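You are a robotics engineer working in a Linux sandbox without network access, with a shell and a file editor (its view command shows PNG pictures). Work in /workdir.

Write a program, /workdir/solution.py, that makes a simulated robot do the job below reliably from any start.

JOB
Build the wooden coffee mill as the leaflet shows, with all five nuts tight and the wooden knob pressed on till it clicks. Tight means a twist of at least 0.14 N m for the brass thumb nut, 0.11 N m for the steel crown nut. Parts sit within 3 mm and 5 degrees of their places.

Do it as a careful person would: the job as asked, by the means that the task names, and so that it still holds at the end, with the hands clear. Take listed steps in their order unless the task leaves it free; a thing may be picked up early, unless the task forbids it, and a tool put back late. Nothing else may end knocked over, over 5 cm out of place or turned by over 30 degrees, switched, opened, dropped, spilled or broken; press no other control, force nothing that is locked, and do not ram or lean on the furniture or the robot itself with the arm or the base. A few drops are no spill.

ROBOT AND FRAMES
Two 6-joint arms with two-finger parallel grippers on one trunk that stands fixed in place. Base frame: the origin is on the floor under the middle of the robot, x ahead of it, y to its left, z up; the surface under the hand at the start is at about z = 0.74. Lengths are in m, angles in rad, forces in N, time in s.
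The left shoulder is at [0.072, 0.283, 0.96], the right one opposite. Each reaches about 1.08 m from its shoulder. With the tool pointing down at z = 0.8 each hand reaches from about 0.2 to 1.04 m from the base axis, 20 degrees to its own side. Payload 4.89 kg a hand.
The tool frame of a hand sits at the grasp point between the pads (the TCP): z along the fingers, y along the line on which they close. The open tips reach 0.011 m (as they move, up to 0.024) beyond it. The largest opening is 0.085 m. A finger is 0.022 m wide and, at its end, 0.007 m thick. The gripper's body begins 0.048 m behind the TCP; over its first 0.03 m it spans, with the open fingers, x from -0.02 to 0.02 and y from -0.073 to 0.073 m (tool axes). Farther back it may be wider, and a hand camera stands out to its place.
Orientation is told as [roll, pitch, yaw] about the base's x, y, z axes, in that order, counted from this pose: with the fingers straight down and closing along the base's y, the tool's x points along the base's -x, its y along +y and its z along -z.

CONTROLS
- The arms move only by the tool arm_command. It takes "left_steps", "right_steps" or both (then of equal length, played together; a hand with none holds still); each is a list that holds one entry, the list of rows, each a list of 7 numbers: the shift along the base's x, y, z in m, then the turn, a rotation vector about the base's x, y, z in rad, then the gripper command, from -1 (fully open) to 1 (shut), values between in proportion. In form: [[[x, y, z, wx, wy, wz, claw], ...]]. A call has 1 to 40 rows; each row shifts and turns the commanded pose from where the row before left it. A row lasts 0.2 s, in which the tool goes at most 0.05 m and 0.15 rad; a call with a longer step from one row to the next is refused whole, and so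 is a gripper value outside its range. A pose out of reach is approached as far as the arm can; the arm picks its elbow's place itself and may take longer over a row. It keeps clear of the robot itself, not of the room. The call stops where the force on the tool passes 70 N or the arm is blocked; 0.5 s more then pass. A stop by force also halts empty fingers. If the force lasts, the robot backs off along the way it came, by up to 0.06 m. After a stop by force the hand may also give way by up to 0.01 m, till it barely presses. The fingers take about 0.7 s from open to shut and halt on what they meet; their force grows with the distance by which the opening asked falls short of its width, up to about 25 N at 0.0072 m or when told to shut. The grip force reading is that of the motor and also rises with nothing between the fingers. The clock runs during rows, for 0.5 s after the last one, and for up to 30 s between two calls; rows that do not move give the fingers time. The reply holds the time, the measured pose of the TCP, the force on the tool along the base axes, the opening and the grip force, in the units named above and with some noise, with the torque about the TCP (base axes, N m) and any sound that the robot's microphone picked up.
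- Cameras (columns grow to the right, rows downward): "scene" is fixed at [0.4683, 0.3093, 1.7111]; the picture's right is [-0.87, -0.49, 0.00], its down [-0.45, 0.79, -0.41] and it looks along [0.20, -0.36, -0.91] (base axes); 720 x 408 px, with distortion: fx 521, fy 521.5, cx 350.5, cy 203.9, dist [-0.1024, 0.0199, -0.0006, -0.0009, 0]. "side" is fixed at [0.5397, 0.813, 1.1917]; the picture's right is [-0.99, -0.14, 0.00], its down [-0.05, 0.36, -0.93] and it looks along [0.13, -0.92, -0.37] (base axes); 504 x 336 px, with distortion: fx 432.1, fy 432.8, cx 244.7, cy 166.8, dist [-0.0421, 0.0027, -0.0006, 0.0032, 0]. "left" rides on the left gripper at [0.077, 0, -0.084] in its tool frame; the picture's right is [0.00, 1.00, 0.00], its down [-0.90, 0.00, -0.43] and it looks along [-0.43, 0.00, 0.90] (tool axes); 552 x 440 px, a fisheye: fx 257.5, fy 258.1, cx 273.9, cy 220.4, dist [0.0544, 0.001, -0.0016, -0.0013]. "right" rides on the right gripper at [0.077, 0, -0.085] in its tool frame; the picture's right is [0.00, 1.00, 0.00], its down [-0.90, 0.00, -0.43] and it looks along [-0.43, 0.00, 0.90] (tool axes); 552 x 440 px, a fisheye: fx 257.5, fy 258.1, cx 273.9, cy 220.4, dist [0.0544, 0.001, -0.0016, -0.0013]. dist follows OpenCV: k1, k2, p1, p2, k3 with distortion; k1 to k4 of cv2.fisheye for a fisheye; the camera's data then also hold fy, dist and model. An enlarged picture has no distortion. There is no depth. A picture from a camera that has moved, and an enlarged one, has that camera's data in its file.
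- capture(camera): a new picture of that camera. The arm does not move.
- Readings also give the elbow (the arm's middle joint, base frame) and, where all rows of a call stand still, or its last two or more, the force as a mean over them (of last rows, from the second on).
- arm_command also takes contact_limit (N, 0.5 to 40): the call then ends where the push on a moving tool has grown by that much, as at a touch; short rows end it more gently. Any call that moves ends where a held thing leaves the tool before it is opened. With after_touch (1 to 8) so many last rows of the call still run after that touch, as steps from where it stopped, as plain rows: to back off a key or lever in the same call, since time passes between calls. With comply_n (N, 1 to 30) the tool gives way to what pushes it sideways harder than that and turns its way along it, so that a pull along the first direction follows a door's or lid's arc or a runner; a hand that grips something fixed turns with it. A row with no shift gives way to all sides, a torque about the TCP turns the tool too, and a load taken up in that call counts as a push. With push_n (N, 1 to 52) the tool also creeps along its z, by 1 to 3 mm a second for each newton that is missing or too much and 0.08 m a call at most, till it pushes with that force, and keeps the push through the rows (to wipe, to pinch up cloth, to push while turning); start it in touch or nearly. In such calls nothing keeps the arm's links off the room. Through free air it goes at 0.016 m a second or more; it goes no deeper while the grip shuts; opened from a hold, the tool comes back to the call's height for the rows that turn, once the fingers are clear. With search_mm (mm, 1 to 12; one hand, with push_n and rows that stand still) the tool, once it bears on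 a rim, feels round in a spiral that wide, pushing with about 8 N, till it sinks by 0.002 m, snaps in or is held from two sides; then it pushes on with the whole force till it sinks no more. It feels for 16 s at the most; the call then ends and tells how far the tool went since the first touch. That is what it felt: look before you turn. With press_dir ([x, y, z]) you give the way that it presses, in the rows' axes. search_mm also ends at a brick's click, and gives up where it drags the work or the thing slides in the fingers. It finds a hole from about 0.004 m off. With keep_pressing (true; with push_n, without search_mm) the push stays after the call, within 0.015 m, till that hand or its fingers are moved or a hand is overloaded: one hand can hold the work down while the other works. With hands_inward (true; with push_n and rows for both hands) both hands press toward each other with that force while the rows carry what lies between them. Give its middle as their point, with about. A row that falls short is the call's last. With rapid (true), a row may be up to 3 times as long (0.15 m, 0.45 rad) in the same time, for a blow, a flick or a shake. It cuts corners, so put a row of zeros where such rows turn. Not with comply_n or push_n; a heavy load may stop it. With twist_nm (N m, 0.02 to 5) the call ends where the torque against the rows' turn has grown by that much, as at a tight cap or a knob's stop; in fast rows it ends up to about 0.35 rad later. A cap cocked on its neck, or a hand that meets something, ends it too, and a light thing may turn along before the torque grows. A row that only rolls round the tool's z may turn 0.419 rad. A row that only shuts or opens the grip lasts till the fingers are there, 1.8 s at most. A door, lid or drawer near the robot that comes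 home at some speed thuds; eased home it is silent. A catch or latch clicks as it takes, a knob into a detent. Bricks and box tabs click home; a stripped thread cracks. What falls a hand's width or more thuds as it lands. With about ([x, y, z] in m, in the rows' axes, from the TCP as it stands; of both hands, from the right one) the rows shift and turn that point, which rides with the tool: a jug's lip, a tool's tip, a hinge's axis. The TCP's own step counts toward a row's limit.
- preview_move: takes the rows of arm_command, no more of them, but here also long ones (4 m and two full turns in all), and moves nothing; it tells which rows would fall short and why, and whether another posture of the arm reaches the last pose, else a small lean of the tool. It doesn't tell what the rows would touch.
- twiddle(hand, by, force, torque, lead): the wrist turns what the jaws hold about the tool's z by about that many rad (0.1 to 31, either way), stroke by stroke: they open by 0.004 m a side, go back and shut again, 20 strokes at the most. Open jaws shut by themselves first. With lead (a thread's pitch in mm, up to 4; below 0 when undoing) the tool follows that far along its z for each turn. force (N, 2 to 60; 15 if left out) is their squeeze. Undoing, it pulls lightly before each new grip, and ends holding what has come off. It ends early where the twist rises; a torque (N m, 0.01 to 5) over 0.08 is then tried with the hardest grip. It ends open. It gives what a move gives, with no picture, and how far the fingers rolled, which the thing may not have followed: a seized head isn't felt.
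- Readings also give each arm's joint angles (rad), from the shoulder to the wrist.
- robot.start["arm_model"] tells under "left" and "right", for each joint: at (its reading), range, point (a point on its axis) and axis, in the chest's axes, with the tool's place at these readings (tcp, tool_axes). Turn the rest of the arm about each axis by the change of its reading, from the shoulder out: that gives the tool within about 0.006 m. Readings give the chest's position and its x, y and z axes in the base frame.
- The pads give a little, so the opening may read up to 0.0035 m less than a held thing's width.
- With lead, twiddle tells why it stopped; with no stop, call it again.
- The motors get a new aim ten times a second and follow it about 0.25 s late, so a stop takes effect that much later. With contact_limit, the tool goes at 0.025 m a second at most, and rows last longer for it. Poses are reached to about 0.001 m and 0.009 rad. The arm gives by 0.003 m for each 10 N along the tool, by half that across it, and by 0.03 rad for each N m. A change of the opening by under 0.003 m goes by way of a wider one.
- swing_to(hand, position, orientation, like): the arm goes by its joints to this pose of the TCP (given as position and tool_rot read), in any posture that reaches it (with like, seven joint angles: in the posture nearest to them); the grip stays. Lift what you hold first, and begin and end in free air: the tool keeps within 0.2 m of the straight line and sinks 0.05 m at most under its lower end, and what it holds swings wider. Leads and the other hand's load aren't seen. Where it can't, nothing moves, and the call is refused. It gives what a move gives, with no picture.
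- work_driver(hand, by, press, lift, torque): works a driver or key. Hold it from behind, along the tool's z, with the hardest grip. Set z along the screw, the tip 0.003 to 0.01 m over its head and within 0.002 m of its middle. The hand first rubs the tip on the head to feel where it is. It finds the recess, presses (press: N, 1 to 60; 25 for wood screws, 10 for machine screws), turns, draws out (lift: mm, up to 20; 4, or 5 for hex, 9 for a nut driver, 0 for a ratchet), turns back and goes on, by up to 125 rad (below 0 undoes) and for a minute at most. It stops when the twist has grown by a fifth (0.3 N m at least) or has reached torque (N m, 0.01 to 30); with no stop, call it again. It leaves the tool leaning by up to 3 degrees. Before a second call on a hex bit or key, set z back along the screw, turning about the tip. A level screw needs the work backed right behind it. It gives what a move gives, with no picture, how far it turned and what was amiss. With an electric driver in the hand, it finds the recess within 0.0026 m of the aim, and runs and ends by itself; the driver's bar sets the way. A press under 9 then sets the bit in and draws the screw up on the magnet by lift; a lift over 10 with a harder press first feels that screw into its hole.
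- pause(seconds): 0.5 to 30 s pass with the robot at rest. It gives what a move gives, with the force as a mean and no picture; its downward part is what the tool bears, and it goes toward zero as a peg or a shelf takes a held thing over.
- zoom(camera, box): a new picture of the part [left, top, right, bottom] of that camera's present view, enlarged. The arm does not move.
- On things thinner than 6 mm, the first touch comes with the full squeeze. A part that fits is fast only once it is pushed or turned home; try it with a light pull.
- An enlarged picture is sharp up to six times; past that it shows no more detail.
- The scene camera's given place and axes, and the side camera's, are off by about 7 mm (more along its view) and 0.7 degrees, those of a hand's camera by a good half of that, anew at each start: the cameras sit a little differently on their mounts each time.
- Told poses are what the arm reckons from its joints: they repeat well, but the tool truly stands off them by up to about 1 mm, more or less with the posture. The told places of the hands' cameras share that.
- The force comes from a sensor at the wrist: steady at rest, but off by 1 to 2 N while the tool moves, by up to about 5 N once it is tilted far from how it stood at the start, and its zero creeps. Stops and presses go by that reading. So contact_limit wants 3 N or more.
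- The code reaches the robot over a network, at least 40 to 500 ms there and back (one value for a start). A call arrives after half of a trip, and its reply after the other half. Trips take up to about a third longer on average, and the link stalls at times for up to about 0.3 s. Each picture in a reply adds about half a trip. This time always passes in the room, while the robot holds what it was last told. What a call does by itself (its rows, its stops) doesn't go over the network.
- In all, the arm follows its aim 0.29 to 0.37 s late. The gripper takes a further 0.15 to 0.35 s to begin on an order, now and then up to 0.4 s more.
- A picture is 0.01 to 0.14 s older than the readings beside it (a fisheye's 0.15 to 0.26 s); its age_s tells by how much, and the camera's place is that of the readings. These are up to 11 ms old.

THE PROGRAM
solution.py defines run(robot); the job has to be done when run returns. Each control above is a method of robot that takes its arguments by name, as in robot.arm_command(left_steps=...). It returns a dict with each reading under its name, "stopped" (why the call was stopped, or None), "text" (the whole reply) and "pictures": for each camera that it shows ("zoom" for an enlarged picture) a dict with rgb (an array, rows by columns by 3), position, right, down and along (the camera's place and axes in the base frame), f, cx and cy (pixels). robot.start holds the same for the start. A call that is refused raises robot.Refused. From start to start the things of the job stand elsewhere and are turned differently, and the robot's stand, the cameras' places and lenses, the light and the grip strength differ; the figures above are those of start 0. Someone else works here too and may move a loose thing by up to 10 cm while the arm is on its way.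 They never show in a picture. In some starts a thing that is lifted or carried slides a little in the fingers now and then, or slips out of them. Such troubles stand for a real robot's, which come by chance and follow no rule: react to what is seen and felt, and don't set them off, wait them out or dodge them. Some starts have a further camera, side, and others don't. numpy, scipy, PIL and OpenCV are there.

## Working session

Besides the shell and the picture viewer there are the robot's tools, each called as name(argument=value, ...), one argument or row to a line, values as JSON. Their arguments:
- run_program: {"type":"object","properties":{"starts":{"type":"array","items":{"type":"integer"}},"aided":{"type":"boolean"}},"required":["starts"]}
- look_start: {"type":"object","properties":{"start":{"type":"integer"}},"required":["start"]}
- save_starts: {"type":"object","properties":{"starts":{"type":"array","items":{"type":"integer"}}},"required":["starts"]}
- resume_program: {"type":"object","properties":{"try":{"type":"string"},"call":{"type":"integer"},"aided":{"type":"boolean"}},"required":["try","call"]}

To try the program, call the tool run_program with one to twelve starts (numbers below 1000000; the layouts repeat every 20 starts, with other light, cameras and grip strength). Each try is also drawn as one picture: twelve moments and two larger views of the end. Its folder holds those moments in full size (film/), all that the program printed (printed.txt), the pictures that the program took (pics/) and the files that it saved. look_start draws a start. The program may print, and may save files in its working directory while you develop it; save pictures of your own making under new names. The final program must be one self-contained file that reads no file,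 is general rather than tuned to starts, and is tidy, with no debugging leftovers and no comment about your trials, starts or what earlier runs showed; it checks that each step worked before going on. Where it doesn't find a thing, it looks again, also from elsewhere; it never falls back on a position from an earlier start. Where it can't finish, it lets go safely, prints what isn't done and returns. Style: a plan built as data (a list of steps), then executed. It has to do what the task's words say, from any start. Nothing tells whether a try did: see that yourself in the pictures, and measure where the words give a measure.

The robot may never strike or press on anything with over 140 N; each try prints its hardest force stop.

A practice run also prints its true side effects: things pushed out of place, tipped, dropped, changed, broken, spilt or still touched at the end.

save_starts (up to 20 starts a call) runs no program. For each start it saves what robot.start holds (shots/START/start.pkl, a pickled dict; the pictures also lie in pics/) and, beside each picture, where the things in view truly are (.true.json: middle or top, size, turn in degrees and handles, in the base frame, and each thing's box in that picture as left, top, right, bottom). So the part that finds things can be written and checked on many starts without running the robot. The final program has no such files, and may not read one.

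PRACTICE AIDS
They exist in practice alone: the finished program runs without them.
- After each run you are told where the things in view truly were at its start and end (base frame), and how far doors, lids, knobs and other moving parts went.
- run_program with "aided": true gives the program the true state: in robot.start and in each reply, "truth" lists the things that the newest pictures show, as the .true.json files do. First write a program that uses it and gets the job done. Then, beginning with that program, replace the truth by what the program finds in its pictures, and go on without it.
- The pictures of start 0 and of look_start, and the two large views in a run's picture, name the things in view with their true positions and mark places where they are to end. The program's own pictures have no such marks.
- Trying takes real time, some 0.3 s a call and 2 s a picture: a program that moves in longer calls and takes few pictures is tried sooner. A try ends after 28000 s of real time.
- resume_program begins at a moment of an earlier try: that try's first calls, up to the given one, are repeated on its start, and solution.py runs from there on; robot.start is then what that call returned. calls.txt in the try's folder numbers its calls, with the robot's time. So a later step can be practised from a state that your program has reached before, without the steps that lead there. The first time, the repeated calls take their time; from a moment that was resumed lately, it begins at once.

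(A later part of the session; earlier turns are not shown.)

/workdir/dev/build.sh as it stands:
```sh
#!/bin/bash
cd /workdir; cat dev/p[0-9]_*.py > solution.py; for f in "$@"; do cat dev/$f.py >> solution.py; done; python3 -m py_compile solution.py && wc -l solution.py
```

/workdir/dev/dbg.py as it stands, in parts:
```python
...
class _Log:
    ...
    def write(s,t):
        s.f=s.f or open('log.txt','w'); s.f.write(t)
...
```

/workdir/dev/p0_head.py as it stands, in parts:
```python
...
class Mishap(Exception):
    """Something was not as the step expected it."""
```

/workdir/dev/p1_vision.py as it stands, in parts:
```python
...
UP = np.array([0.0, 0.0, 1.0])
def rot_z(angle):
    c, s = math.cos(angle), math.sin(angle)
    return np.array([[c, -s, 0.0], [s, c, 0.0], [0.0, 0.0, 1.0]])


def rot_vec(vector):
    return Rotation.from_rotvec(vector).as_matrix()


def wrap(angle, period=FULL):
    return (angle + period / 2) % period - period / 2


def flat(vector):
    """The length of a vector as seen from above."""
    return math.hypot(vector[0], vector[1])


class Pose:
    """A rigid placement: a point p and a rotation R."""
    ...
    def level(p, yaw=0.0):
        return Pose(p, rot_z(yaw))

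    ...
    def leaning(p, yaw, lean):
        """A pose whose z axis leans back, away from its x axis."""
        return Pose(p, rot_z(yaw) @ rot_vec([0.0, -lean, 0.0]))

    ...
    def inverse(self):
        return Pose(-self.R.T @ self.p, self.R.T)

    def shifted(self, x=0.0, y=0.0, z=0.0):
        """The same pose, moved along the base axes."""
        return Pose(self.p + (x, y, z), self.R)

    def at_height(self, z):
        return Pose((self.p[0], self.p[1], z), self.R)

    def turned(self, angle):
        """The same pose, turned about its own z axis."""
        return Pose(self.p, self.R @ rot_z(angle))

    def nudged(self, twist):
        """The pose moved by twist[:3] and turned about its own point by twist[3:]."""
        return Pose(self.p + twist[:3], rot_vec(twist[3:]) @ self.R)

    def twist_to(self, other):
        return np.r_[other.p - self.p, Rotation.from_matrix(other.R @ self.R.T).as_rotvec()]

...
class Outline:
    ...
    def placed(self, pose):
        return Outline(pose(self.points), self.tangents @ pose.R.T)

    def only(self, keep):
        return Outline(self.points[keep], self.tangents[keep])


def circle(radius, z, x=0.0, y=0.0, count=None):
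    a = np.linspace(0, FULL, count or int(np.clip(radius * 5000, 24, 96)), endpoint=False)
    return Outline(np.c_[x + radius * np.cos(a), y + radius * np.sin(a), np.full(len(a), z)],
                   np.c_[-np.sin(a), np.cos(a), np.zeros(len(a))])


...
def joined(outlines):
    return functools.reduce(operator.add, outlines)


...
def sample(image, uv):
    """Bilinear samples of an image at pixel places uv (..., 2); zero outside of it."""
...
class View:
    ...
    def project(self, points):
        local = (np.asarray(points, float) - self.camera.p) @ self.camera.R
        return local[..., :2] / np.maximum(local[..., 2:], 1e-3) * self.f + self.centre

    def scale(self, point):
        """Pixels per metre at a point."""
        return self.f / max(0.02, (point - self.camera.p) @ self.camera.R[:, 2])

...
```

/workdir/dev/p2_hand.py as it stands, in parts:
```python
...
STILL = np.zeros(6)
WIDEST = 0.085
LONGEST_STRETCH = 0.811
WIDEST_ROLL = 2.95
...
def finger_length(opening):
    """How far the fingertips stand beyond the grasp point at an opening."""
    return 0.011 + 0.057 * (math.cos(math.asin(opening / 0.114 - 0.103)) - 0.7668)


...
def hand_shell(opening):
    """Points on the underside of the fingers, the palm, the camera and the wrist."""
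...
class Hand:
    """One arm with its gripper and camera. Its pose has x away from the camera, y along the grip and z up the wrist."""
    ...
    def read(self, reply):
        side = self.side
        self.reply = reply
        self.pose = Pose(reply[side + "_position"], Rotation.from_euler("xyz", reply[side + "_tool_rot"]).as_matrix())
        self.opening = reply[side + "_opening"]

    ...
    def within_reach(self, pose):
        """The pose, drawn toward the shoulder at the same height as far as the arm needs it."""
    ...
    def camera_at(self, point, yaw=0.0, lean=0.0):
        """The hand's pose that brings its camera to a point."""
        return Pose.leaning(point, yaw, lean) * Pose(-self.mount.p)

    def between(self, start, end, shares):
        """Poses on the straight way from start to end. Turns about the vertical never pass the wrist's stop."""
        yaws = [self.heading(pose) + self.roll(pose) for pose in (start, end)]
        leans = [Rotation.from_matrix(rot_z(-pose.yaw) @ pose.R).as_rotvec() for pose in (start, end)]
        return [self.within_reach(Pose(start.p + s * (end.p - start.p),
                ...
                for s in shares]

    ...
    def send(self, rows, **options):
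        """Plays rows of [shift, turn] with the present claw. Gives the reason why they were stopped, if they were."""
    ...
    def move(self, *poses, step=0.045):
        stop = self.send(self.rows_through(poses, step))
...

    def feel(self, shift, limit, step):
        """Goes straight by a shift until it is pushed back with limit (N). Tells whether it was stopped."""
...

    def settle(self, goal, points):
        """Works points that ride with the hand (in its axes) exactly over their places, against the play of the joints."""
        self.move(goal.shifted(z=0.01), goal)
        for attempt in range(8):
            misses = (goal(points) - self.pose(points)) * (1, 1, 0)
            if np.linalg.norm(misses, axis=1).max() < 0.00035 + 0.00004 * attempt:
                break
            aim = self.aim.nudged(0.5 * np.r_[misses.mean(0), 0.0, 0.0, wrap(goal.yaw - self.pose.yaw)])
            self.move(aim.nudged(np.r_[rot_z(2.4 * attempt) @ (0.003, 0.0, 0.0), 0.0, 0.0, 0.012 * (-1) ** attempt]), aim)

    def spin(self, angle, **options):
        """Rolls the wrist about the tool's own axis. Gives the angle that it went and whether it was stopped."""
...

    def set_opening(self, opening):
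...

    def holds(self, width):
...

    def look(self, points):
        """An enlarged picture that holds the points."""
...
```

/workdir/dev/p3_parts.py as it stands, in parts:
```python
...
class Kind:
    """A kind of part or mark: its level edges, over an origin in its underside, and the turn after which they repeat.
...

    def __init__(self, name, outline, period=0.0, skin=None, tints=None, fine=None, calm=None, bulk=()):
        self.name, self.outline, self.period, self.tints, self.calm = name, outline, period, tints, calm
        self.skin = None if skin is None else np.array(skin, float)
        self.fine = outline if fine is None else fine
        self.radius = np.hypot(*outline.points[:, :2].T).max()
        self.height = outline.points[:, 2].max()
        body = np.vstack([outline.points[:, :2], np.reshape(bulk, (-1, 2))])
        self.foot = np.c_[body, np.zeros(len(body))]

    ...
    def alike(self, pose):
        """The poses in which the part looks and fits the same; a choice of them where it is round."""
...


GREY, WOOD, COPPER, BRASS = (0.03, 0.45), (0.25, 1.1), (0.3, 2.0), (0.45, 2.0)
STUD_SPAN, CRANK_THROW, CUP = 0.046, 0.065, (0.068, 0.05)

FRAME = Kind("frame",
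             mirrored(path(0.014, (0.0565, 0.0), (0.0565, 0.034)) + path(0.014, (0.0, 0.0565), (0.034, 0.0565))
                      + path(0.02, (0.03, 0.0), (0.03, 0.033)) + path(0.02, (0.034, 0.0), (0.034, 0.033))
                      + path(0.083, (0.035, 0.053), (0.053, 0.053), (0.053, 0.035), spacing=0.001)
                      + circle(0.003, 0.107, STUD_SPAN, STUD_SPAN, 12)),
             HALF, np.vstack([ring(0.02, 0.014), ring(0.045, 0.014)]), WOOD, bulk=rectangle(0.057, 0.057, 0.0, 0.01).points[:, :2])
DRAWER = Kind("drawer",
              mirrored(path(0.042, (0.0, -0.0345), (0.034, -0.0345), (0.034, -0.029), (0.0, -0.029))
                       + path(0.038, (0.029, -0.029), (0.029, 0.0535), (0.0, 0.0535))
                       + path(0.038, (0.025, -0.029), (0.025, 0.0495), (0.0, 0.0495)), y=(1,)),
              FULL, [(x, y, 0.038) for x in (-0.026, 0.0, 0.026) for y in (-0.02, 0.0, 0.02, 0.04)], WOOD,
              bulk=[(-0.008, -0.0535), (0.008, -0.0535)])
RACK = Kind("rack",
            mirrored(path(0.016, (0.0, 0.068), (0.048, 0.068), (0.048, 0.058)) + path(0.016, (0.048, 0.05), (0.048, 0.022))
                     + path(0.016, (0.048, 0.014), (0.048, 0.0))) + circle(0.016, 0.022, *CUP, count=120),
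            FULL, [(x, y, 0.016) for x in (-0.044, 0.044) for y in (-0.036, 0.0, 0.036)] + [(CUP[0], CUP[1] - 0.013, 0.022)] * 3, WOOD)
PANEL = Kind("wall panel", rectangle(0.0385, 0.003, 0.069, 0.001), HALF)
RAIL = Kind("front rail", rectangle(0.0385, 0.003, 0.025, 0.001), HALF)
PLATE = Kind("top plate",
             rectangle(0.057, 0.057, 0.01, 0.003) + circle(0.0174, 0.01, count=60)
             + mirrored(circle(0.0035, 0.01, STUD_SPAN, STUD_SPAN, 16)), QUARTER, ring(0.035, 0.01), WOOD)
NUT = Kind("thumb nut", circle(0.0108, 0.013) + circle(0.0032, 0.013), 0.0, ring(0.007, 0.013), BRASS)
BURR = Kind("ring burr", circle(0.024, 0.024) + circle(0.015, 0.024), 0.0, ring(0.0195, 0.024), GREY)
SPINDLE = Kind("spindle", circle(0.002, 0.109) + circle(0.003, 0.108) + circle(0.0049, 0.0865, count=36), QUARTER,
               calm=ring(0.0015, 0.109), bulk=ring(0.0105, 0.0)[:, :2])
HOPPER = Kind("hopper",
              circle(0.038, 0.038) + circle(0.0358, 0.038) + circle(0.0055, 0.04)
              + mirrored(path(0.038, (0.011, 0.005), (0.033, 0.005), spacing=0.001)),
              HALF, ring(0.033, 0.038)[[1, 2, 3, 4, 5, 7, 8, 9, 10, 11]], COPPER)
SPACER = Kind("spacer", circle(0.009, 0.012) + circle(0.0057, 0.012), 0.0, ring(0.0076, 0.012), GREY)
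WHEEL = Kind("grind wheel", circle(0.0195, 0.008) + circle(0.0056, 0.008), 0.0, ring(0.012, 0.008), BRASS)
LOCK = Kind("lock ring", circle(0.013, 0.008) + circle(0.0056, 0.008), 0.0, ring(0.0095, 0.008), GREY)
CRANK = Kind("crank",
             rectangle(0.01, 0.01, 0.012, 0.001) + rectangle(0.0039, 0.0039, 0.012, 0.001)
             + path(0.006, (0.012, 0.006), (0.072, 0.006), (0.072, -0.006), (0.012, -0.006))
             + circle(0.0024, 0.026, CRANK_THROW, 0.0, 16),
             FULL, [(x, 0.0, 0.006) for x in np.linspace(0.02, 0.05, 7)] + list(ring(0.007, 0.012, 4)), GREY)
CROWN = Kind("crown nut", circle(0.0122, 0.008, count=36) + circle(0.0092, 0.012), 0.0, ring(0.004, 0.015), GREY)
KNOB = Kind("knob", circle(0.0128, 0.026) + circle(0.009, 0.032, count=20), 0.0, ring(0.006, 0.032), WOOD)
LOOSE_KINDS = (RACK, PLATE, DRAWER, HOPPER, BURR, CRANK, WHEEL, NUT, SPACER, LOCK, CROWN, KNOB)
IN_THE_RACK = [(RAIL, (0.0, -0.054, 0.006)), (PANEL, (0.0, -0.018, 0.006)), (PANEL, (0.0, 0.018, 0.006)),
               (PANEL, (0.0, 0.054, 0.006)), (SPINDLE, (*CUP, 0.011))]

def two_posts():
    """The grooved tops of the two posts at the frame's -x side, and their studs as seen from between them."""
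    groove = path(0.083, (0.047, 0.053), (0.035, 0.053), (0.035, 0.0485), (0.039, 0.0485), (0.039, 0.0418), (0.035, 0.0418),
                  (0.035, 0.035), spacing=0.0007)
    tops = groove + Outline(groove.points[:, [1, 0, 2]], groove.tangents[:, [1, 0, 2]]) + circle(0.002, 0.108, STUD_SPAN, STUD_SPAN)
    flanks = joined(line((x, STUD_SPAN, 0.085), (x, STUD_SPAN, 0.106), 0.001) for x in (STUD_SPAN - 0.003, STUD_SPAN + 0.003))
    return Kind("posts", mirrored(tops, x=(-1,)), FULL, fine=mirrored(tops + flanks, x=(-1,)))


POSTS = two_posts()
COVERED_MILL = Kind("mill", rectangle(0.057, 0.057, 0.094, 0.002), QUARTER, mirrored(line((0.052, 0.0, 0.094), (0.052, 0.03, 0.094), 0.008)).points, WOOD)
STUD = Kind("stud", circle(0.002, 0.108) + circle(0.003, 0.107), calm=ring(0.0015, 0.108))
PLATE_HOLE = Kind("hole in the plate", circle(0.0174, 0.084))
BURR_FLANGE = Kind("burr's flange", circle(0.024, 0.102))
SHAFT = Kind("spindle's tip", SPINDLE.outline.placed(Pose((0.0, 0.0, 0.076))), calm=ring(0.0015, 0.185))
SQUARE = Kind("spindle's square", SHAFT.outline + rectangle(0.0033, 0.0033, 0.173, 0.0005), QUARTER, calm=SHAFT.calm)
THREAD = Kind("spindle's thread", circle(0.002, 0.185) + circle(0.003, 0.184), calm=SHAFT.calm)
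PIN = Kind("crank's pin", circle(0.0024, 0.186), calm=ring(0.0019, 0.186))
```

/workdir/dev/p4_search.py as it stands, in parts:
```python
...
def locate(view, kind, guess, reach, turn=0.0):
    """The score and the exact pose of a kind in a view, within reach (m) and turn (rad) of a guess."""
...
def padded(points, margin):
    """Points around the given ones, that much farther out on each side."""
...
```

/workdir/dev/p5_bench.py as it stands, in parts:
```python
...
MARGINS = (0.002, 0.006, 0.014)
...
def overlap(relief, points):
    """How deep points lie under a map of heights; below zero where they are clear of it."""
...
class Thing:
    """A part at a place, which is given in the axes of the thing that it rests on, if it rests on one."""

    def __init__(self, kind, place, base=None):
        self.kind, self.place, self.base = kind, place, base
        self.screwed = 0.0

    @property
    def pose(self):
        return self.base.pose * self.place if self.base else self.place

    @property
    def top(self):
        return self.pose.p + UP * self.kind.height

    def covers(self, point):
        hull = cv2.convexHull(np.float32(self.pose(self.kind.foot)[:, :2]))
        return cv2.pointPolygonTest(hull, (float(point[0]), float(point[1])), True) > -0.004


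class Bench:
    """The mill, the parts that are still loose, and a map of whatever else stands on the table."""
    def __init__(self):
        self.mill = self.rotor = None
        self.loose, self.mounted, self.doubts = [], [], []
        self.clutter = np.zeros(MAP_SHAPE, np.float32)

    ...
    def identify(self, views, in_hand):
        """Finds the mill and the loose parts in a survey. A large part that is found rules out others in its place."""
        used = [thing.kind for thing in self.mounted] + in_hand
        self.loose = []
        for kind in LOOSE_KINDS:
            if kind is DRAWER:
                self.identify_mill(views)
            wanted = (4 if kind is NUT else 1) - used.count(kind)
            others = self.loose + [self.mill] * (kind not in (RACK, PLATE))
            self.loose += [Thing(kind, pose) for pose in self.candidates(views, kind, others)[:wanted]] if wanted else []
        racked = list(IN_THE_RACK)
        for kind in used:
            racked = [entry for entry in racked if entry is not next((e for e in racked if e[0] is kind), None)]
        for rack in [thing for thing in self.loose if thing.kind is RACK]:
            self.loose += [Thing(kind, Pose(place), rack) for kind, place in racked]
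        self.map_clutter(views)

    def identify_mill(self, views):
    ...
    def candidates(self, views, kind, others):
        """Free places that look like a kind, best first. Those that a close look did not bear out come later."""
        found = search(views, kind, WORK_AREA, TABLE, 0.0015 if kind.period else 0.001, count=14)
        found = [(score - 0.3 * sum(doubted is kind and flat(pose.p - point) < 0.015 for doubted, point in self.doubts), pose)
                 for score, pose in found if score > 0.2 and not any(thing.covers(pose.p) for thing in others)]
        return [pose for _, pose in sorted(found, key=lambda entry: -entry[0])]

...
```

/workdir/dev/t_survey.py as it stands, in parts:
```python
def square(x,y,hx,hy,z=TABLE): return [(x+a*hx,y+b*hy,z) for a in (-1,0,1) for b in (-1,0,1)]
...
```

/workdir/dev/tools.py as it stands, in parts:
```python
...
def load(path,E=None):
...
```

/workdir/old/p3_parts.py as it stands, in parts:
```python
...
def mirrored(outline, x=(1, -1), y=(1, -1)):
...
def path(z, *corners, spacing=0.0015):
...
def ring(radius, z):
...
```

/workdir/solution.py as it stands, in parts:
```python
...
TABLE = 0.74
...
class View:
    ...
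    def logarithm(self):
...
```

```bash
cd /workdir; python3 - <<'E'
s=open('/workdir/dev/p3_parts.py').read()
a=s.index('FRAME = Kind('); b=s.index('DRAWER = Kind(')
s=s[:a]+'''FRAME = Kind("frame",
             mirrored(path(0.014, (0.0565, 0.0), (0.0565, 0.034)) + path(0.014, (0.0, 0.0565), (0.034, 0.0565))
                      + joined(path(0.02, (x, 0.0), (x, 0.033), spacing=0.002) for x in (0.03, 0.034))
                      + path(0.083, (0.035, 0.053), (0.053, 0.053), (0.053, 0.035), spacing=0.001)
                      + circle(0.003, 0.107, STUD_SPAN, STUD_SPAN, 30)),
             HALF, np.vstack([ring(0.02, 0.014), ring(0.05, 0.014)]), WOOD, bulk=ring(0.08, 0.0, 8)[1::2, :2],
             calm=mirrored(joined(path(0.014, (x, 0.0), (x, 0.033), spacing=0.003) for x in (0.005, 0.012, 0.02))).points)
'''+s[b:]
open('/workdir/dev/p3_parts.py','w').write(s)
s=open('/workdir/dev/p5_bench.py').read()
s=s.replace("self.mill = self.rotor = None","self.mill = None").replace("if score > 0.2 and","if score > 0.1 and")
s=s.replace('''        racked = list(IN_THE_RACK)
        for kind in used:
            racked = [entry for entry in racked if entry is not next((e for e in racked if e[0] is kind), None)]
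        for rack in [thing for thing in self.loose if thing.kind is RACK]:
            self.loose += [Thing(kind, Pose(place), rack) for kind, place in racked]
''','''        for rack in [thing for thing in self.loose if thing.kind is RACK]:
            self.loose += [Thing(kind, Pose(place), rack) for kind, places in IN_THE_RACK.items()
                           for place in places[used.count(kind):]]
''')
s=s.replace('''    @property
    def covered(self):
        return any(thing.kind is PLATE for thing in self.mounted)
''','''    @property
    def covered(self):
        return any(thing.kind is PLATE for thing in self.mounted)

    def first(self, kind):
        """The part of a kind that is mounted, or the first that is."""
        return next(thing for thing in self.things if thing.kind is kind)

    def all_loose(self, kind):
        things = [thing for thing in self.loose if thing.kind is kind]
        if not things:
            raise Mishap(f"no {kind.name} is to be seen")
        return things
''')
s=s.replace('''    @property
    def top(self):''','''    def put(self, pose):
        self.place = self.base.pose.inverse() * pose if self.base else pose

    @property
    def top(self):''')
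open('/workdir/dev/p5_bench.py','w').write(s)
s=open('/workdir/dev/p3_parts.py').read()
a=s.index('IN_THE_RACK = '); b=s.index('def two_posts')
s=s[:a]+'''IN_THE_RACK = {RAIL: [(0.0, -0.054, 0.006)], PANEL: [(0.0, y, 0.006) for y in (-0.018, 0.018, 0.054)], SPINDLE: [(*CUP, 0.011)]}


'''+s[b:]
s+='''NUT_ON_STUD = Kind("nut on its stud", circle(0.0108, 0.111) + circle(0.0032, 0.111))
CROWN_ON_SPINDLE = Kind("crown nut on the spindle", CROWN.outline.placed(Pose((0.0, 0.0, 0.18))))
'''
open('/workdir/dev/p3_parts.py','w').write(s)
s=open('/workdir/dev/p2_hand.py').read()
s=s.replace("        self.move(goal.shifted(z=0.01), goal)\n","        self.move(goal)\n")
open('/workdir/dev/p2_hand.py','w').write(s)
E
cat > dev/p6_steps.py <<'E'


# ---------------------------------------------------------------- how parts are handled

LEANS = (0.0, 0.12, 0.2, 0.3, 0.4)
LOOKING_HEIGHT = 0.13
OVERTRAVEL = 0.005
STROKE = 5.8


@dataclass(frozen=True)
class Grip:
    """A part's width, the height of the fingertips over its underside, and the openings for taking and leaving it.

    holds lists the places (x, y, yaw) of the hand on the part.
    """
    width: float
    tips: float
    opening: float
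    release: float
    holds: tuple = ((0.0, 0.0, 0.0),)

    def hand_poses(self, lean):
        along = Pose((0.0, 0.0, finger_length(self.width)))
        return [Pose.leaning((x, y, self.tips + 0.011 * math.sin(lean)), yaw, lean) * along for x, y, yaw in self.holds]


@dataclass(frozen=True)
class Fitting:
    """A part, its seat on the frame or on another part, and how far over the seat it first meets the mill.

    mark is what the part is aimed at; without one it is aimed by the posts. A part that is centred ends on the mill's axis,
    wherever its mark leans. One that is sideways points at the hand that is going to steady the crank.
    """
    kind: Kind
    grip: Grip
    seat: Pose
    entry: float
    mark: Kind = None
    on: Kind = FRAME
    centred: bool = False
    sideways: bool = False
    clicks: bool = False


@dataclass(frozen=True)
class Screwing:
    """How the nut that was put on last is tightened: its grip, the height at which it ends, and the torque."""
    grip: Grip
    mark: Kind
    height: float
    torque: float
    steadied: bool = False


@dataclass
class Load:
    """A thing in a hand, and its pose in the hand's axes."""
    thing: Thing
    grip: Grip
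    held: Pose
    reference: View = None


def effort(hand, pose, rise):
    """How ill a pose, and the way up from it, suits an arm."""
    stretch, roll = max(hand.stretch(pose), hand.stretch(pose.shifted(z=rise))), abs(hand.roll(pose))
    if stretch > LONGEST_STRETCH or roll > WIDEST_ROLL:
        return math.inf
    return 0.15 * roll + 8 * max(0.0, roll - 2.6) + 25 * max(0.0, stretch - 0.78) + 8 * max(0.0, -hand.sign * pose.p[1] - 0.03)


def crowding(reliefs, points):
    """How near points come to known things and, counting less, to clutter."""
    return sum(trust * weight * math.tanh(max(0.0, overlap(relief, points) + margin) / 0.01)
               for trust, widened in zip((1.0, 0.5), reliefs) for relief, margin, weight in zip(widened, MARGINS, (12, 4, 1)))


def overhang(kind, held):
    """How far a camera has to go beyond a mark to see it past the part in its hand."""
    return max(0.0, -0.057 - held(kind.foot)[:, 0].min())


class Builder:
    """Both hands at the bench. Its steps raise a Mishap where their check fails."""

    def __init__(self, robot):
        self.robot, self.bench = robot, Bench()
        self.hands = [Hand(robot, "left"), Hand(robot, "right")]
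        self.worker, self.surveys, self.views = None, 0, []

    # ---- getting about

    def clear_height(self, hand, poses):
        """The lowest height at which a hand and its load pass over everything in all of these poses."""
        known, clutter = self.bench.reliefs()
        relief = np.maximum(np.maximum(known[-1], clutter[-1]), TABLE + 0.012)
        body = hand_shell(round(hand.opening, 2))
        if hand.load:
            body = np.vstack([body, hand.load.held(hand.load.thing.kind.foot)])
        return [pose.p[2] + overlap(relief, pose(body)) + 0.018 for pose in poses]

    def travel(self, hand, goal):
        """Up, across at a clear height, and down."""
        start = hand.aim
        z = max(start.p[2], goal.p[2])
        z = max(z, *self.clear_height(hand, hand.between(start.at_height(z), goal.at_height(z), np.linspace(0, 1, 40))))
        hand.move(start.at_height(z), goal.at_height(z), goal)

    def park(self, hand):
        if flat(hand.pose.p - hand.home.p) > 0.01 or abs(hand.pose.p[2] - hand.home.p[2]) > 0.01:
            self.travel(hand, hand.home)

    def other(self, hand):
        return self.hands[hand is self.hands[0]]

    def engage(self, hand):
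        """Makes room for a hand to work."""
        self.park(self.other(hand))
        self.worker = hand

    def nearest_hand(self, point):
        return min(self.hands, key=lambda hand: flat(point - hand.base))

    def hover(self, hand, point, height, yaw, turns=(0.0,)):
        """Brings a camera over a point, as straight over it and as low as the reach and the things around allow."""
        wanted = [hand.camera_at(point + UP * height, yaw + turn) for turn in turns]
        heights = self.clear_height(hand, [hand.within_reach(pose) for pose in wanted])
        poses = [hand.within_reach(pose.at_height(max(pose.p[2], z))) for pose, z in zip(wanted, heights)]
        costs = [30 * flat(pose.p - ideal.p) + 8 * (pose.p[2] - ideal.p[2]) + 0.15 * abs(turn) + 50 * (abs(hand.roll(pose)) > WIDEST_ROLL)
                 for pose, ideal, turn in zip(poses, wanted, turns)]
        self.travel(hand, poses[int(np.argmin(costs))])

    # ---- looking

    def survey(self):
        """Pictures the table tile by tile, each time from other places, and takes stock of it."""
        left, right = self.hands
        offset = np.array([-0.04, 0.08 * (-1) ** self.surveys, 0.0]) * (self.surveys > 0)
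        self.surveys, self.views = self.surveys + 1, []
        rows = [(0.37, 0.39, 0.0), (0.63, 0.62, 0.0), (0.89, 0.72, 0.25)]
        for hand, y, tiles in ((left, 0.27, rows), (right, -0.03, rows), (right, -0.33, rows[::-1])):
            self.engage(hand)
            for x, camera_x, lean in tiles:
                self.travel(hand, hand.within_reach(hand.camera_at(offset + (camera_x, y, TABLE + 0.43), 0.0, lean)))
                self.views.append((hand, hand.look(padded((x, y, TABLE), 0.165))))
        self.take_stock()

    def take_stock(self):
        for hand, view in self.views:
            view.camera = view.hand_pose * hand.mount
            usual = np.median([other.table_warmth for owner, other in self.views if owner is hand])
            view.table_warmth = min(view.table_warmth, usual + 0.02)
        self.bench.identify([view for _, view in self.views], [hand.load.thing.kind for hand in self.hands if hand.load])

    def calibrate(self, side):
        """Finds how a camera really sits on its hand, from pictures of one nut with the hand in many poses."""
        hand = next(hand for hand in self.hands if hand.side == side)
        nut = min(self.bench.all_loose(NUT),
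                  key=lambda nut: flat(nut.pose.p - hand.base) + 3 * max(0.0, 0.15 - flat(nut.pose.p - self.bench.mill.pose.p)))
        self.engage(hand)
        heading, top, seen = hand.heading(Pose(nut.top)), nut.top, []
        for roll, x, y, z in ((2.5, 0, 0, 0), (1.3, 0, 0, 0.1), (1.3, 0, 0, 0), (0, 0, 0.06, 0), (0, -0.06, 0, 0), (0, 0, -0.06, 0),
                              (-1.3, 0, 0, 0), (-1.3, 0, 0, 0.1), (-2.5, 0, 0, 0)):
            self.hover(hand, top + rot_z(heading) @ (x, y, 0.0), 0.17 + z, heading + roll)
            view = hand.look(padded(top, 0.032))
            score, pose = locate(view, NUT, nut.pose, 0.016)
            if score < 0.5:
                self.bench.doubts.append((NUT, nut.pose.p))
                raise Mishap("the nut is not where it was seen")
            seen.append((view, view.project(pose.p + UP * NUT.height)))

        def misses(change):
            point = top + (change[6], change[7], 0.0)
            for view, _ in seen:
                view.camera = view.hand_pose * hand.told_mount.nudged(change[:6])
            return np.concatenate([(view.project(point) - uv) / view.scale(point) / 0.0002 for view, uv in seen]
                                  + [change[:3] / 0.005, change[3:6] / 0.01])

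        fit = least_squares(misses, np.zeros(8), x_scale=1e-3)
        if np.abs(fit.fun[:-6]).max() > 5:
            raise Mishap("the pictures of the nut do not agree")
        hand.mount = hand.told_mount.nudged(fit.x[:6])

    def examine(self, hand, thing, yaw):
        """Measures a loose thing from close above, and makes sure that it is what the survey took it for."""
        kind = thing.kind
        reach, turn = (0.003, 0.0) if thing.base else (0.012 + 0.2 * kind.radius, kind.period / 2)
        for _ in range(2):
            before = thing.pose
            self.hover(hand, thing.top, max(LOOKING_HEIGHT, 2.4 * kind.radius), yaw, np.arange(-5, 7) * FULL / 12)
            view = hand.look(padded(before(kind.outline.points), reach + 0.006))
            score, pose = locate(view, kind, before, reach, turn)
            if score < kind.least_score:
                self.bench.doubts.append((kind, before.p))
                raise Mishap(f"the {kind.name} is not where it was seen")
            thing.put(pose)
            if flat(pose.p - before.p) < 0.005:
                break

    def find_front(self):
        """Turns the frame's axes so that its white label is at the front."""
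        mill = self.bench.mill
        hand = self.nearest_hand(mill.pose.p)
        self.engage(hand)
        self.examine(hand, mill, hand.heading(mill.pose))
        contrasts = []
        for pose in (mill.pose, mill.pose.turned(HALF)):
            strip = pose(np.dstack([*np.meshgrid(np.linspace(-0.028, 0.028, 141), np.linspace(-0.064, -0.056, 21)), np.full((21, 141), 0.004)]))
            self.hover(hand, pose((0.0, -0.075, 0.0)), 0.2, hand.pose.yaw, np.arange(-5, 7) * FULL / 12)
            view = hand.look(padded(strip[::20, ::140], 0.01))
            ripple = np.abs(np.diff(sample(view.logarithm.min(2), view.project(strip)), axis=1)).mean(0)
            contrasts.append(ripple[40:100].mean() - np.r_[ripple[:30], ripple[-30:]].mean())
        self.contrasts = contrasts
        if max(contrasts) < 2 * min(contrasts) + 0.004:
            raise Mishap("the frame's label is not to be made out")
        mill.put(mill.pose.turned(HALF * int(np.argmax(contrasts))))

    def sight(self, hand, thing, mark, yaw):
        """Measures the mill, and then the mark under a thing's place, from straight above. Gives the pose that the mark asks for."""
        mill = self.bench.mill
        if mark:
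            focus = thing.pose.at_height(TABLE + mark.height).p
            near = np.abs(mill.pose(COVERED_MILL.outline.points) - focus)[:, :2].max(1) < 0.085
            landmark, turn = Kind("mill", COVERED_MILL.outline.only(near), FULL), 0.0
        else:
            landmark, turn = POSTS, round(wrap(yaw - mill.pose.yaw) / QUARTER) * QUARTER
            focus = mill.pose.turned(turn)((-STUD_SPAN, 0.0, POSTS.height))
        ahead = overhang(thing.kind, hand.load.held) if hand.load else 0.0
        self.hover(hand, focus + rot_z(yaw) @ (ahead, 0.0, 0.0), LOOKING_HEIGHT, yaw)
        view = hand.look(padded(mill.pose.turned(turn)(landmark.outline.points), 0.014))
        score, pose = locate(view, landmark, mill.pose.turned(turn), 0.012, 0.15)
        if score < 0.25:
            raise Mishap("the mill is not where it was seen")
        mill.put(pose.turned(-turn))
        if not mark:
            return thing.pose
        guess, reach = thing.pose.at_height(TABLE), 0.012 if mark is PIN else 0.005
        view = hand.look(padded(guess(mark.outline.points), reach + 0.006))
        return locate(view, mark, guess, reach, mark.period / 2)[1].at_height(thing.pose.p[2])

    # ---- taking and mounting

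    def seat_of(self, fitting):
        seat = self.bench.first(fitting.on).pose * fitting.seat
        return Pose.level(seat.p, self.other(self.nearest_hand(seat.p)).sign * QUARTER) if fitting.sideways else seat

    def choose(self, fitting, thing):
        """The hand, its pose on the part, the part's axes and its seat that need least effort and leave most room."""
        kind, reliefs, shell = fitting.kind, self.bench.reliefs(without=thing), hand_shell(fitting.grip.opening)
        options = []
        for hand, lean in itertools.product(self.hands, LEANS):
            for hold in fitting.grip.hand_poses(lean):
                takes = [(effort(hand, pose * hold, 0.05) + crowding(reliefs, (pose * hold)(shell)), pose) for pose in kind.alike(thing.pose)]
                take, pose = min(takes, key=operator.itemgetter(0))
                leave, seat = min(((effort(hand, seat * hold, fitting.entry + 0.015), seat) for seat in kind.alike(self.seat_of(fitting))),
                                  key=operator.itemgetter(0))
                cost = take + leave + 2 * (lean > 0) + 8 * lean + 40 * overhang(kind, hold.inverse()) + 0.4 * (hand is not self.worker)
                options.append((cost, hand, hold, pose, seat))
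        cost, *choice = min(options, key=operator.itemgetter(0))
        if cost == math.inf:
            raise Mishap(f"the {kind.name} is out of reach")
        return choice

    def fetch(self, fitting):
        """Takes a part up. Gives the hand that holds it and the part as it is to sit."""
        thing, grip, measured_by = self.bench.all_loose(fitting.kind)[0], fitting.grip, []
        hand, hold, pose, seat = self.choose(fitting, thing)
        while hand not in measured_by:
            self.engage(hand)
            hand.set_opening(grip.opening)
            for each in filter(None, (thing.base, thing)):
                self.examine(hand, each, (pose * hold).yaw)
            measured_by.append(hand)
            hand, hold, pose, seat = self.choose(fitting, thing)
        self.engage(hand)
        thing.put(pose)
        self.reach_down(hand, pose * hold, max(thing.top[2] + 0.008, TABLE + 0.045))
        hand.set_opening(0.0)
        if not hand.holds(grip.width):
            hand.set_opening(grip.opening)
            raise Mishap(f"the fingers did not close on the {thing.kind.name}")
        seen, due = hand.pose.inverse() * pose, hold.inverse()
        pitch = math.atan2(seen.R[0, 2], seen.R[2, 2]) - math.atan2(due.R[0, 2], due.R[2, 2])
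        hand.load = Load(thing, grip, Pose((seen.p[0], due.p[1], seen.p[2]), rot_vec([0.0, pitch, 0.0]) @ due.R))
        self.bench.loose.remove(thing)
        hand.load.reference = self.glance(hand)
        hand.move(hand.aim.shifted(z=0.025), step=0.01)
        self.check_load(hand)
        base = self.bench.first(fitting.on)
        return hand, Thing(fitting.kind, base.pose.inverse() * seat, base)

    def reach_down(self, hand, goal, free_height):
        """Brings open fingers down to a pose, by feel from where their tips pass a height."""
        rise = max(0.01, free_height - goal.p[2] + finger_length(hand.opening))
        self.travel(hand, goal.shifted(z=rise))
        hand.settle(goal.shifted(z=min(rise, 0.045)), np.zeros((1, 3)), 0.0006)
        if hand.feel((0.0, 0.0, goal.p[2] - hand.aim.p[2]), 4, 0.005) and hand.pose.p[2] > goal.p[2] + 0.002:
            raise Mishap("the fingers came down on something")

    def glance(self, hand):
        """A picture of the part in a hand, in the hand's axes."""
        view = hand.look(padded((hand.pose * hand.load.held)(hand.load.thing.kind.outline.points), 0.008))
        view.camera = hand.mount
        return view

    def check_load(self, hand):
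        if not hand.holds(hand.load.grip.width):
            raise Mishap(f"the {hand.load.thing.kind.name} has slipped from the fingers")

    def mount(self, fitting):
        hand, thing = self.fetch(fitting)
        for attempt in range(3):
            mouth = self.sight(hand, thing, fitting.mark, (thing.pose * hand.load.held.inverse()).yaw)
            if not fitting.centred:
                thing.put(mouth)
            self.check_load(hand)
            self.glance(hand)
            if self.lower(hand, fitting, mouth, thing.pose, groping=attempt > 0):
                break
            hand.move(hand.aim.at_height((mouth * hand.load.held.inverse()).p[2] + fitting.entry + 0.01), step=0.01)
        else:
            raise Mishap(f"the {fitting.kind.name} does not go into its seat")
        self.bench.mounted.append(thing)
        self.let_go(hand)

    def lower(self, hand, fitting, mouth, seat, groping):
        """Lowers the part in a hand through the mouth into its seat. Tells whether it got there."""
        held = hand.load.held
        above, goal = mouth.shifted(z=fitting.entry + 0.003) * held.inverse(), seat * held.inverse()
        self.travel(hand, above.shifted(z=0.01))
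        hand.settle(above, held(ring(0.0 if fitting.mark else STUD_SPAN, 0.0, 4)), 0.00035)
        self.check_load(hand)
        way, heard = goal.p - above.p - UP * OVERTRAVEL, ""

        def seated():
            return "snap" in heard if fitting.clicks else hand.pose.p[2] - goal.p[2] < min(0.003, 0.55 * fitting.entry)

        for limit in (4, 6):
            hand.feel(way * (goal.p[2] - OVERTRAVEL - hand.aim.p[2]) / way[2], limit, 0.002)
            heard += hand.reply["text"]
            if seated():
                break
        if groping and not seated() and hand.holds(fitting.grip.width):
            hand.send([STILL] * 2, push_n=6, search_mm=3, press_dir=[0.0, 0.0, -1.0])
            heard += hand.reply["text"]
        self.check_load(hand)
        return seated()

    def let_go(self, hand):
        hand.set_opening(hand.load.grip.release)
        hand.load = None
        hand.move(hand.aim.shifted(z=0.03), step=0.012)

    # ---- tightening

    def tighten(self, screwing):
        """Spins the last nut down with a light grip until it seats, and then draws it to its torque."""
        nut, grip = self.bench.mounted[-1], screwing.grip
        if screwing.steadied:
            hand = self.hands[int(self.bench.first(CRANK).pose.R[1, 0] > 0)]
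        else:
            hand = min(self.hands, key=lambda hand: flat(nut.pose.p - hand.base) + 0.1 * (hand is not self.worker))
        self.engage(hand)
        hand.set_opening(grip.opening)
        axis = Pose((*nut.pose.p[:2], TABLE + screwing.height))
        axis.p[:2] = self.sight(hand, nut, screwing.mark, hand.heading(axis)).p[:2]
        self.reach_down(hand, axis.turned(hand.heading(axis)) * grip.hand_poses(0.0)[0], nut.top[2] + 0.005)
        if screwing.steadied:
            self.steady_crank(self.other(hand))
        self.spin_down(hand, nut, grip)
        for _ in range(3):
            hand.read(self.robot.twiddle(hand=hand.side, by=6, force=15, torque=screwing.torque, lead=1.0))
            hand.aim, hand.claw = hand.pose, 1 - 2 * hand.opening / WIDEST
            if "rose to the torque" in (hand.reply["stopped"] or ""):
                break
        else:
            raise Mishap(f"the {nut.kind.name} does not come tight")
        if screwing.steadied:
            hand.set_opening(grip.width - 0.004)
            hand.spin(0.17, twist_nm=0.05)
            hand.set_opening(grip.opening)
            self.withdraw(self.other(hand))
        hand.move(hand.aim.shifted(z=0.03), step=0.015)

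    def spin_down(self, hand, nut, grip):
        """Strokes of nearly a whole turn. A nut that sticks before its thread is used up is eased back first."""
        for _ in range(13):
            hand.spin(STROKE / 2 - hand.roll(hand.pose))
            hand.set_opening(grip.width - 0.0035)
            angle, stuck = hand.spin(-STROKE, twist_nm=0.06)
            nut.screwed -= angle
            if stuck and nut.screwed < 28:
                nut.screwed -= hand.spin(min(1.5, -angle))[0]
                stuck = False
            hand.set_opening(grip.release)
            if stuck:
                return
        raise Mishap(f"the {nut.kind.name} does not run down its thread")

    def steady_crank(self, hand):
        """Puts two fingers loosely astride the crank's arm, from beyond its end, so that the spindle cannot spin."""
        crank = self.bench.first(CRANK).pose
        goal = Pose.leaning(crank((0.055, 0.0, 0.0)), crank.yaw + HALF, 0.96) * Pose((0.0, 0.0, finger_length(0.02)))
        hand.set_opening(0.024)
        self.travel(hand, goal * Pose((0.0, 0.0, 0.14)))
        hand.move(goal * Pose((0.0, 0.0, 0.05)), step=0.03)
        if hand.feel(goal.p - hand.aim.p, 4, 0.005) and np.linalg.norm(goal.p - hand.pose.p) > 0.004:
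            raise Mishap("the fingers did not get round the crank")
        hand.set_opening(0.016)

    def withdraw(self, hand):
        """Draws an empty hand out along its fingers and parks it."""
        if hand.opening < 0.024 and hand.pose.R[2, 2] < 0.8:
            hand.set_opening(0.024)
        hand.move(hand.aim * Pose((0.0, 0.0, 0.03)), step=0.015)
        hand.move(hand.aim * Pose((0.0, 0.0, 0.11 * (hand.pose.R[2, 2] < 0.8))))
        self.park(hand)

    # ---- finishing

    def turn_crank(self, grip):
        """Leads the crank by its knob to where the leaflet shows it, and a little back, so that it is free on the square."""
        mill, crank, knob = (self.bench.first(kind) for kind in (FRAME, CRANK, KNOB))
        hand = self.worker if flat(mill.pose.p - self.worker.base) < 0.72 else self.nearest_hand(mill.pose.p)
        self.engage(hand)
        hand.set_opening(grip.opening)
        for _ in range(3):
            seen = self.sight(hand, knob, KNOB_ON_CRANK, hand.heading(knob.pose))
            arm = seen.p - mill.pose.p
            crank.put(Pose.level(crank.pose.p, math.atan2(arm[1], arm[0])))
            knob.put(seen)
            angle = wrap(mill.pose.yaw - crank.pose.yaw)
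            if abs(angle) < 0.05:
                return
            start = Pose.level(seen.p, hand.heading(seen) - angle / 2) * grip.hand_poses(0.0)[0]
            self.reach_down(hand, start, knob.top[2] + 0.005)
            hand.set_opening(grip.width - 0.004)
            beyond = angle + math.copysign(0.06, angle)
            arc = [Pose.level(mill.pose.p, a) * Pose(-mill.pose.p) * start
                   for a in np.r_[np.linspace(0.0, beyond, math.ceil(abs(beyond) / 0.07) + 1), beyond, angle]]
            stop = hand.send([a.twist_to(b) for a, b in zip(arc, arc[1:])] + [STILL])
            hand.set_opening(grip.release)
            hand.move(hand.aim.shifted(z=0.03), step=0.015)
            crank.put(crank.pose.turned(angle))
            if stop:
                raise Mishap(f"the crank does not turn freely: {stop}")
        raise Mishap("the crank does not stay where it is turned")

    def stand_clear(self):
        for hand in self.hands:
            self.park(hand)

    def put_back(self, hand):
        """Sets the part in a hand down where it was taken from."""
        goal = hand.load.thing.pose * hand.load.held.inverse()
        self.travel(hand, goal.shifted(z=0.045))
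        hand.settle(goal.shifted(z=0.03), hand.load.held.p[None], 0.0005)
        hand.feel((0.0, 0.0, -0.03 - OVERTRAVEL), 4, 0.003)
        self.let_go(hand)

    def free_hands(self):
        """Leaves both hands empty and parked, whatever they were doing."""
        for hand in sorted(self.hands, key=lambda hand: hand.pose.R[2, 2]):
            if hand.load and hand.holds(hand.load.grip.width):
                self.put_back(hand)
            hand.load = None
            if hand.pose.p[2] < hand.home.p[2] - 0.05:
                self.withdraw(hand)
        self.stand_clear()
E
cat > dev/p7_plan.py <<'E'


# ---------------------------------------------------------------- the plan

def seat_at(z, x=0.0, y=0.0, turn=0.0):
    return Pose.level((0.0, 0.0, z), turn) * Pose((x, y, 0.0))


def wall(turn):
    return Fitting(PANEL, Grip(0.006, 0.051, 0.02, 0.014), seat_at(0.014, y=-0.045, turn=turn), 0.069)


def thumb_nut(corner):
    fitting = Fitting(NUT, Grip(0.022, 0.004, 0.034, 0.031), seat_at(0.1, STUD_SPAN, STUD_SPAN, corner * QUARTER), 0.008, STUD)
    return [(f"put thumb nut {corner + 1} on its stud", Builder.mount, fitting),
            (f"tighten thumb nut {corner + 1}", Builder.tighten, Screwing(Grip(0.0225, 0.0045, 0.034, 0.031), NUT_ON_STUD, 0.094, 0.2))]


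KNOB_GRIP = Grip(0.0255, 0.012, 0.038, 0.036)

PLAN = [
    ("look over the table", Builder.survey),
    ("calibrate the left camera", Builder.calibrate, "left"),
    ("calibrate the right camera", Builder.calibrate, "right"),
    ("find the parts", Builder.take_stock),
    ("find the frame's front", Builder.find_front),
    ("put the drawer in", Builder.mount,
     Fitting(DRAWER, Grip(0.058, 0.022, 0.072, 0.068, ((0.0, 0.01, QUARTER), (0.0, 0.01, -QUARTER))), seat_at(0.014, y=-0.0135), 0.069)),
    ("put the right wall in", Builder.mount, wall(QUARTER)),
    ("put the back wall in", Builder.mount, wall(HALF)),
    ("put the left wall in", Builder.mount, wall(-QUARTER)),
    ("put the front rail in", Builder.mount, Fitting(RAIL, Grip(0.006, 0.0135, 0.02, 0.014), seat_at(0.058, y=-0.045), 0.025)),
    ("put the top plate on", Builder.mount,
     Fitting(PLATE, Grip(0.0435, 0.002, 0.058, 0.056, ((0.0, 0.0352, 0.0), (0.0, -0.0352, 0.0))), seat_at(0.084), 0.024)),
    *(step for corner in (0, 2, 1, 3) for step in thumb_nut(corner)),
    ("put the ring burr in", Builder.mount, Fitting(BURR, Grip(0.048, 0.017, 0.06, 0.058), seat_at(0.078), 0.016, PLATE_HOLE)),
    ("put the spindle in", Builder.mount,
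     Fitting(SPINDLE, Grip(0.007, 0.0875, 0.02, 0.02), seat_at(0.076), 0.026, BURR_FLANGE, sideways=True)),
    ("put the hopper on", Builder.mount, Fitting(HOPPER, Grip(0.02, 0.03, 0.032, 0.03), seat_at(0.094), 0.091, SHAFT, centred=True)),
    ("put the spacer on", Builder.mount, Fitting(SPACER, Grip(0.018, 0.002, 0.03, 0.026), seat_at(0.134), 0.051, SHAFT)),
    ("put the grind wheel on", Builder.mount, Fitting(WHEEL, Grip(0.04, 0.0015, 0.052, 0.048), seat_at(0.146), 0.039, SHAFT)),
    ("put the lock ring on", Builder.mount, Fitting(LOCK, Grip(0.026, 0.0015, 0.038, 0.034), seat_at(0.154), 0.031, SHAFT)),
    ("put the crank on", Builder.mount,
     Fitting(CRANK, Grip(0.02, 0.002, 0.032, 0.028, ((0.0, 0.0, 0.0), (0.0, 0.0, HALF))), seat_at(0.163), 0.022, SQUARE, sideways=True)),
    ("put the crown nut on", Builder.mount, Fitting(CROWN, Grip(0.0235, 0.0015, 0.035, 0.032), seat_at(0.181), 0.004, THREAD)),
    ("tighten the crown nut", Builder.tighten, Screwing(Grip(0.023, 0.002, 0.035, 0.032), CROWN_ON_SPINDLE, 0.175, 0.16, steadied=True)),
    ("press the knob on", Builder.mount, Fitting(KNOB, KNOB_GRIP, seat_at(0.002, CRANK_THROW), 0.024, PIN, on=CRANK, clicks=True)),
    ("turn the crank to the side", Builder.turn_crank, KNOB_GRIP),
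    ("stand clear", Builder.stand_clear),
]
ATTEMPTS = 5


def perform(builder, title, action, *arguments):
    """Does a step. After a mishap the hands are freed, the table is looked over anew, and the step is begun again."""
    for attempt in range(ATTEMPTS):
        try:
            if attempt:
                builder.free_hands()
                builder.survey()
            action(builder, *arguments)
            return True
        except (Mishap, builder.robot.Refused) as trouble:
            print(f"{title}: {trouble}")
    return False


def run(robot):
    builder = Builder(robot)
    for index, step in enumerate(PLAN):
        if not perform(builder, *step):
            perform(builder, "let go", Builder.free_hands)
            print("Not done:", "; ".join(title for title, *_ in PLAN[index:]))
            return
    print("The coffee mill is built.")
E
python3 - <<'E'
s=open('/workdir/dev/p3_parts.py').read()
s+='''KNOB_ON_CRANK = Kind("knob on the crank", KNOB.outline.placed(Pose((0.0, 0.0, 0.166))))
'''
s=s.replace("fine=None, calm=None, bulk=()):","fine=None, calm=None, bulk=(), least_score=0.1):").replace("        self.fine = outline if","        self.least_score = least_score\n        self.fine = outline if")
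open('/workdir/dev/p3_parts.py','w').write(s)
s=open('/workdir/dev/p2_hand.py').read()
s=s.replace("def settle(self, goal, points):","def settle(self, goal, points, tolerance):").replace("< 0.00035 + 0.00004 * attempt","< tolerance * (1 + 0.12 * attempt)")
open('/workdir/dev/p2_hand.py','w').write(s)
s=open('/workdir/dev/p6_steps.py').read()
s=s.replace("0.012 if mark is PIN else 0.005","0.005 if thing.base is mill else 0.014")
open('/workdir/dev/p6_steps.py','w').write(s)
E
dev/build.sh
```

```text
1306 solution.py
```

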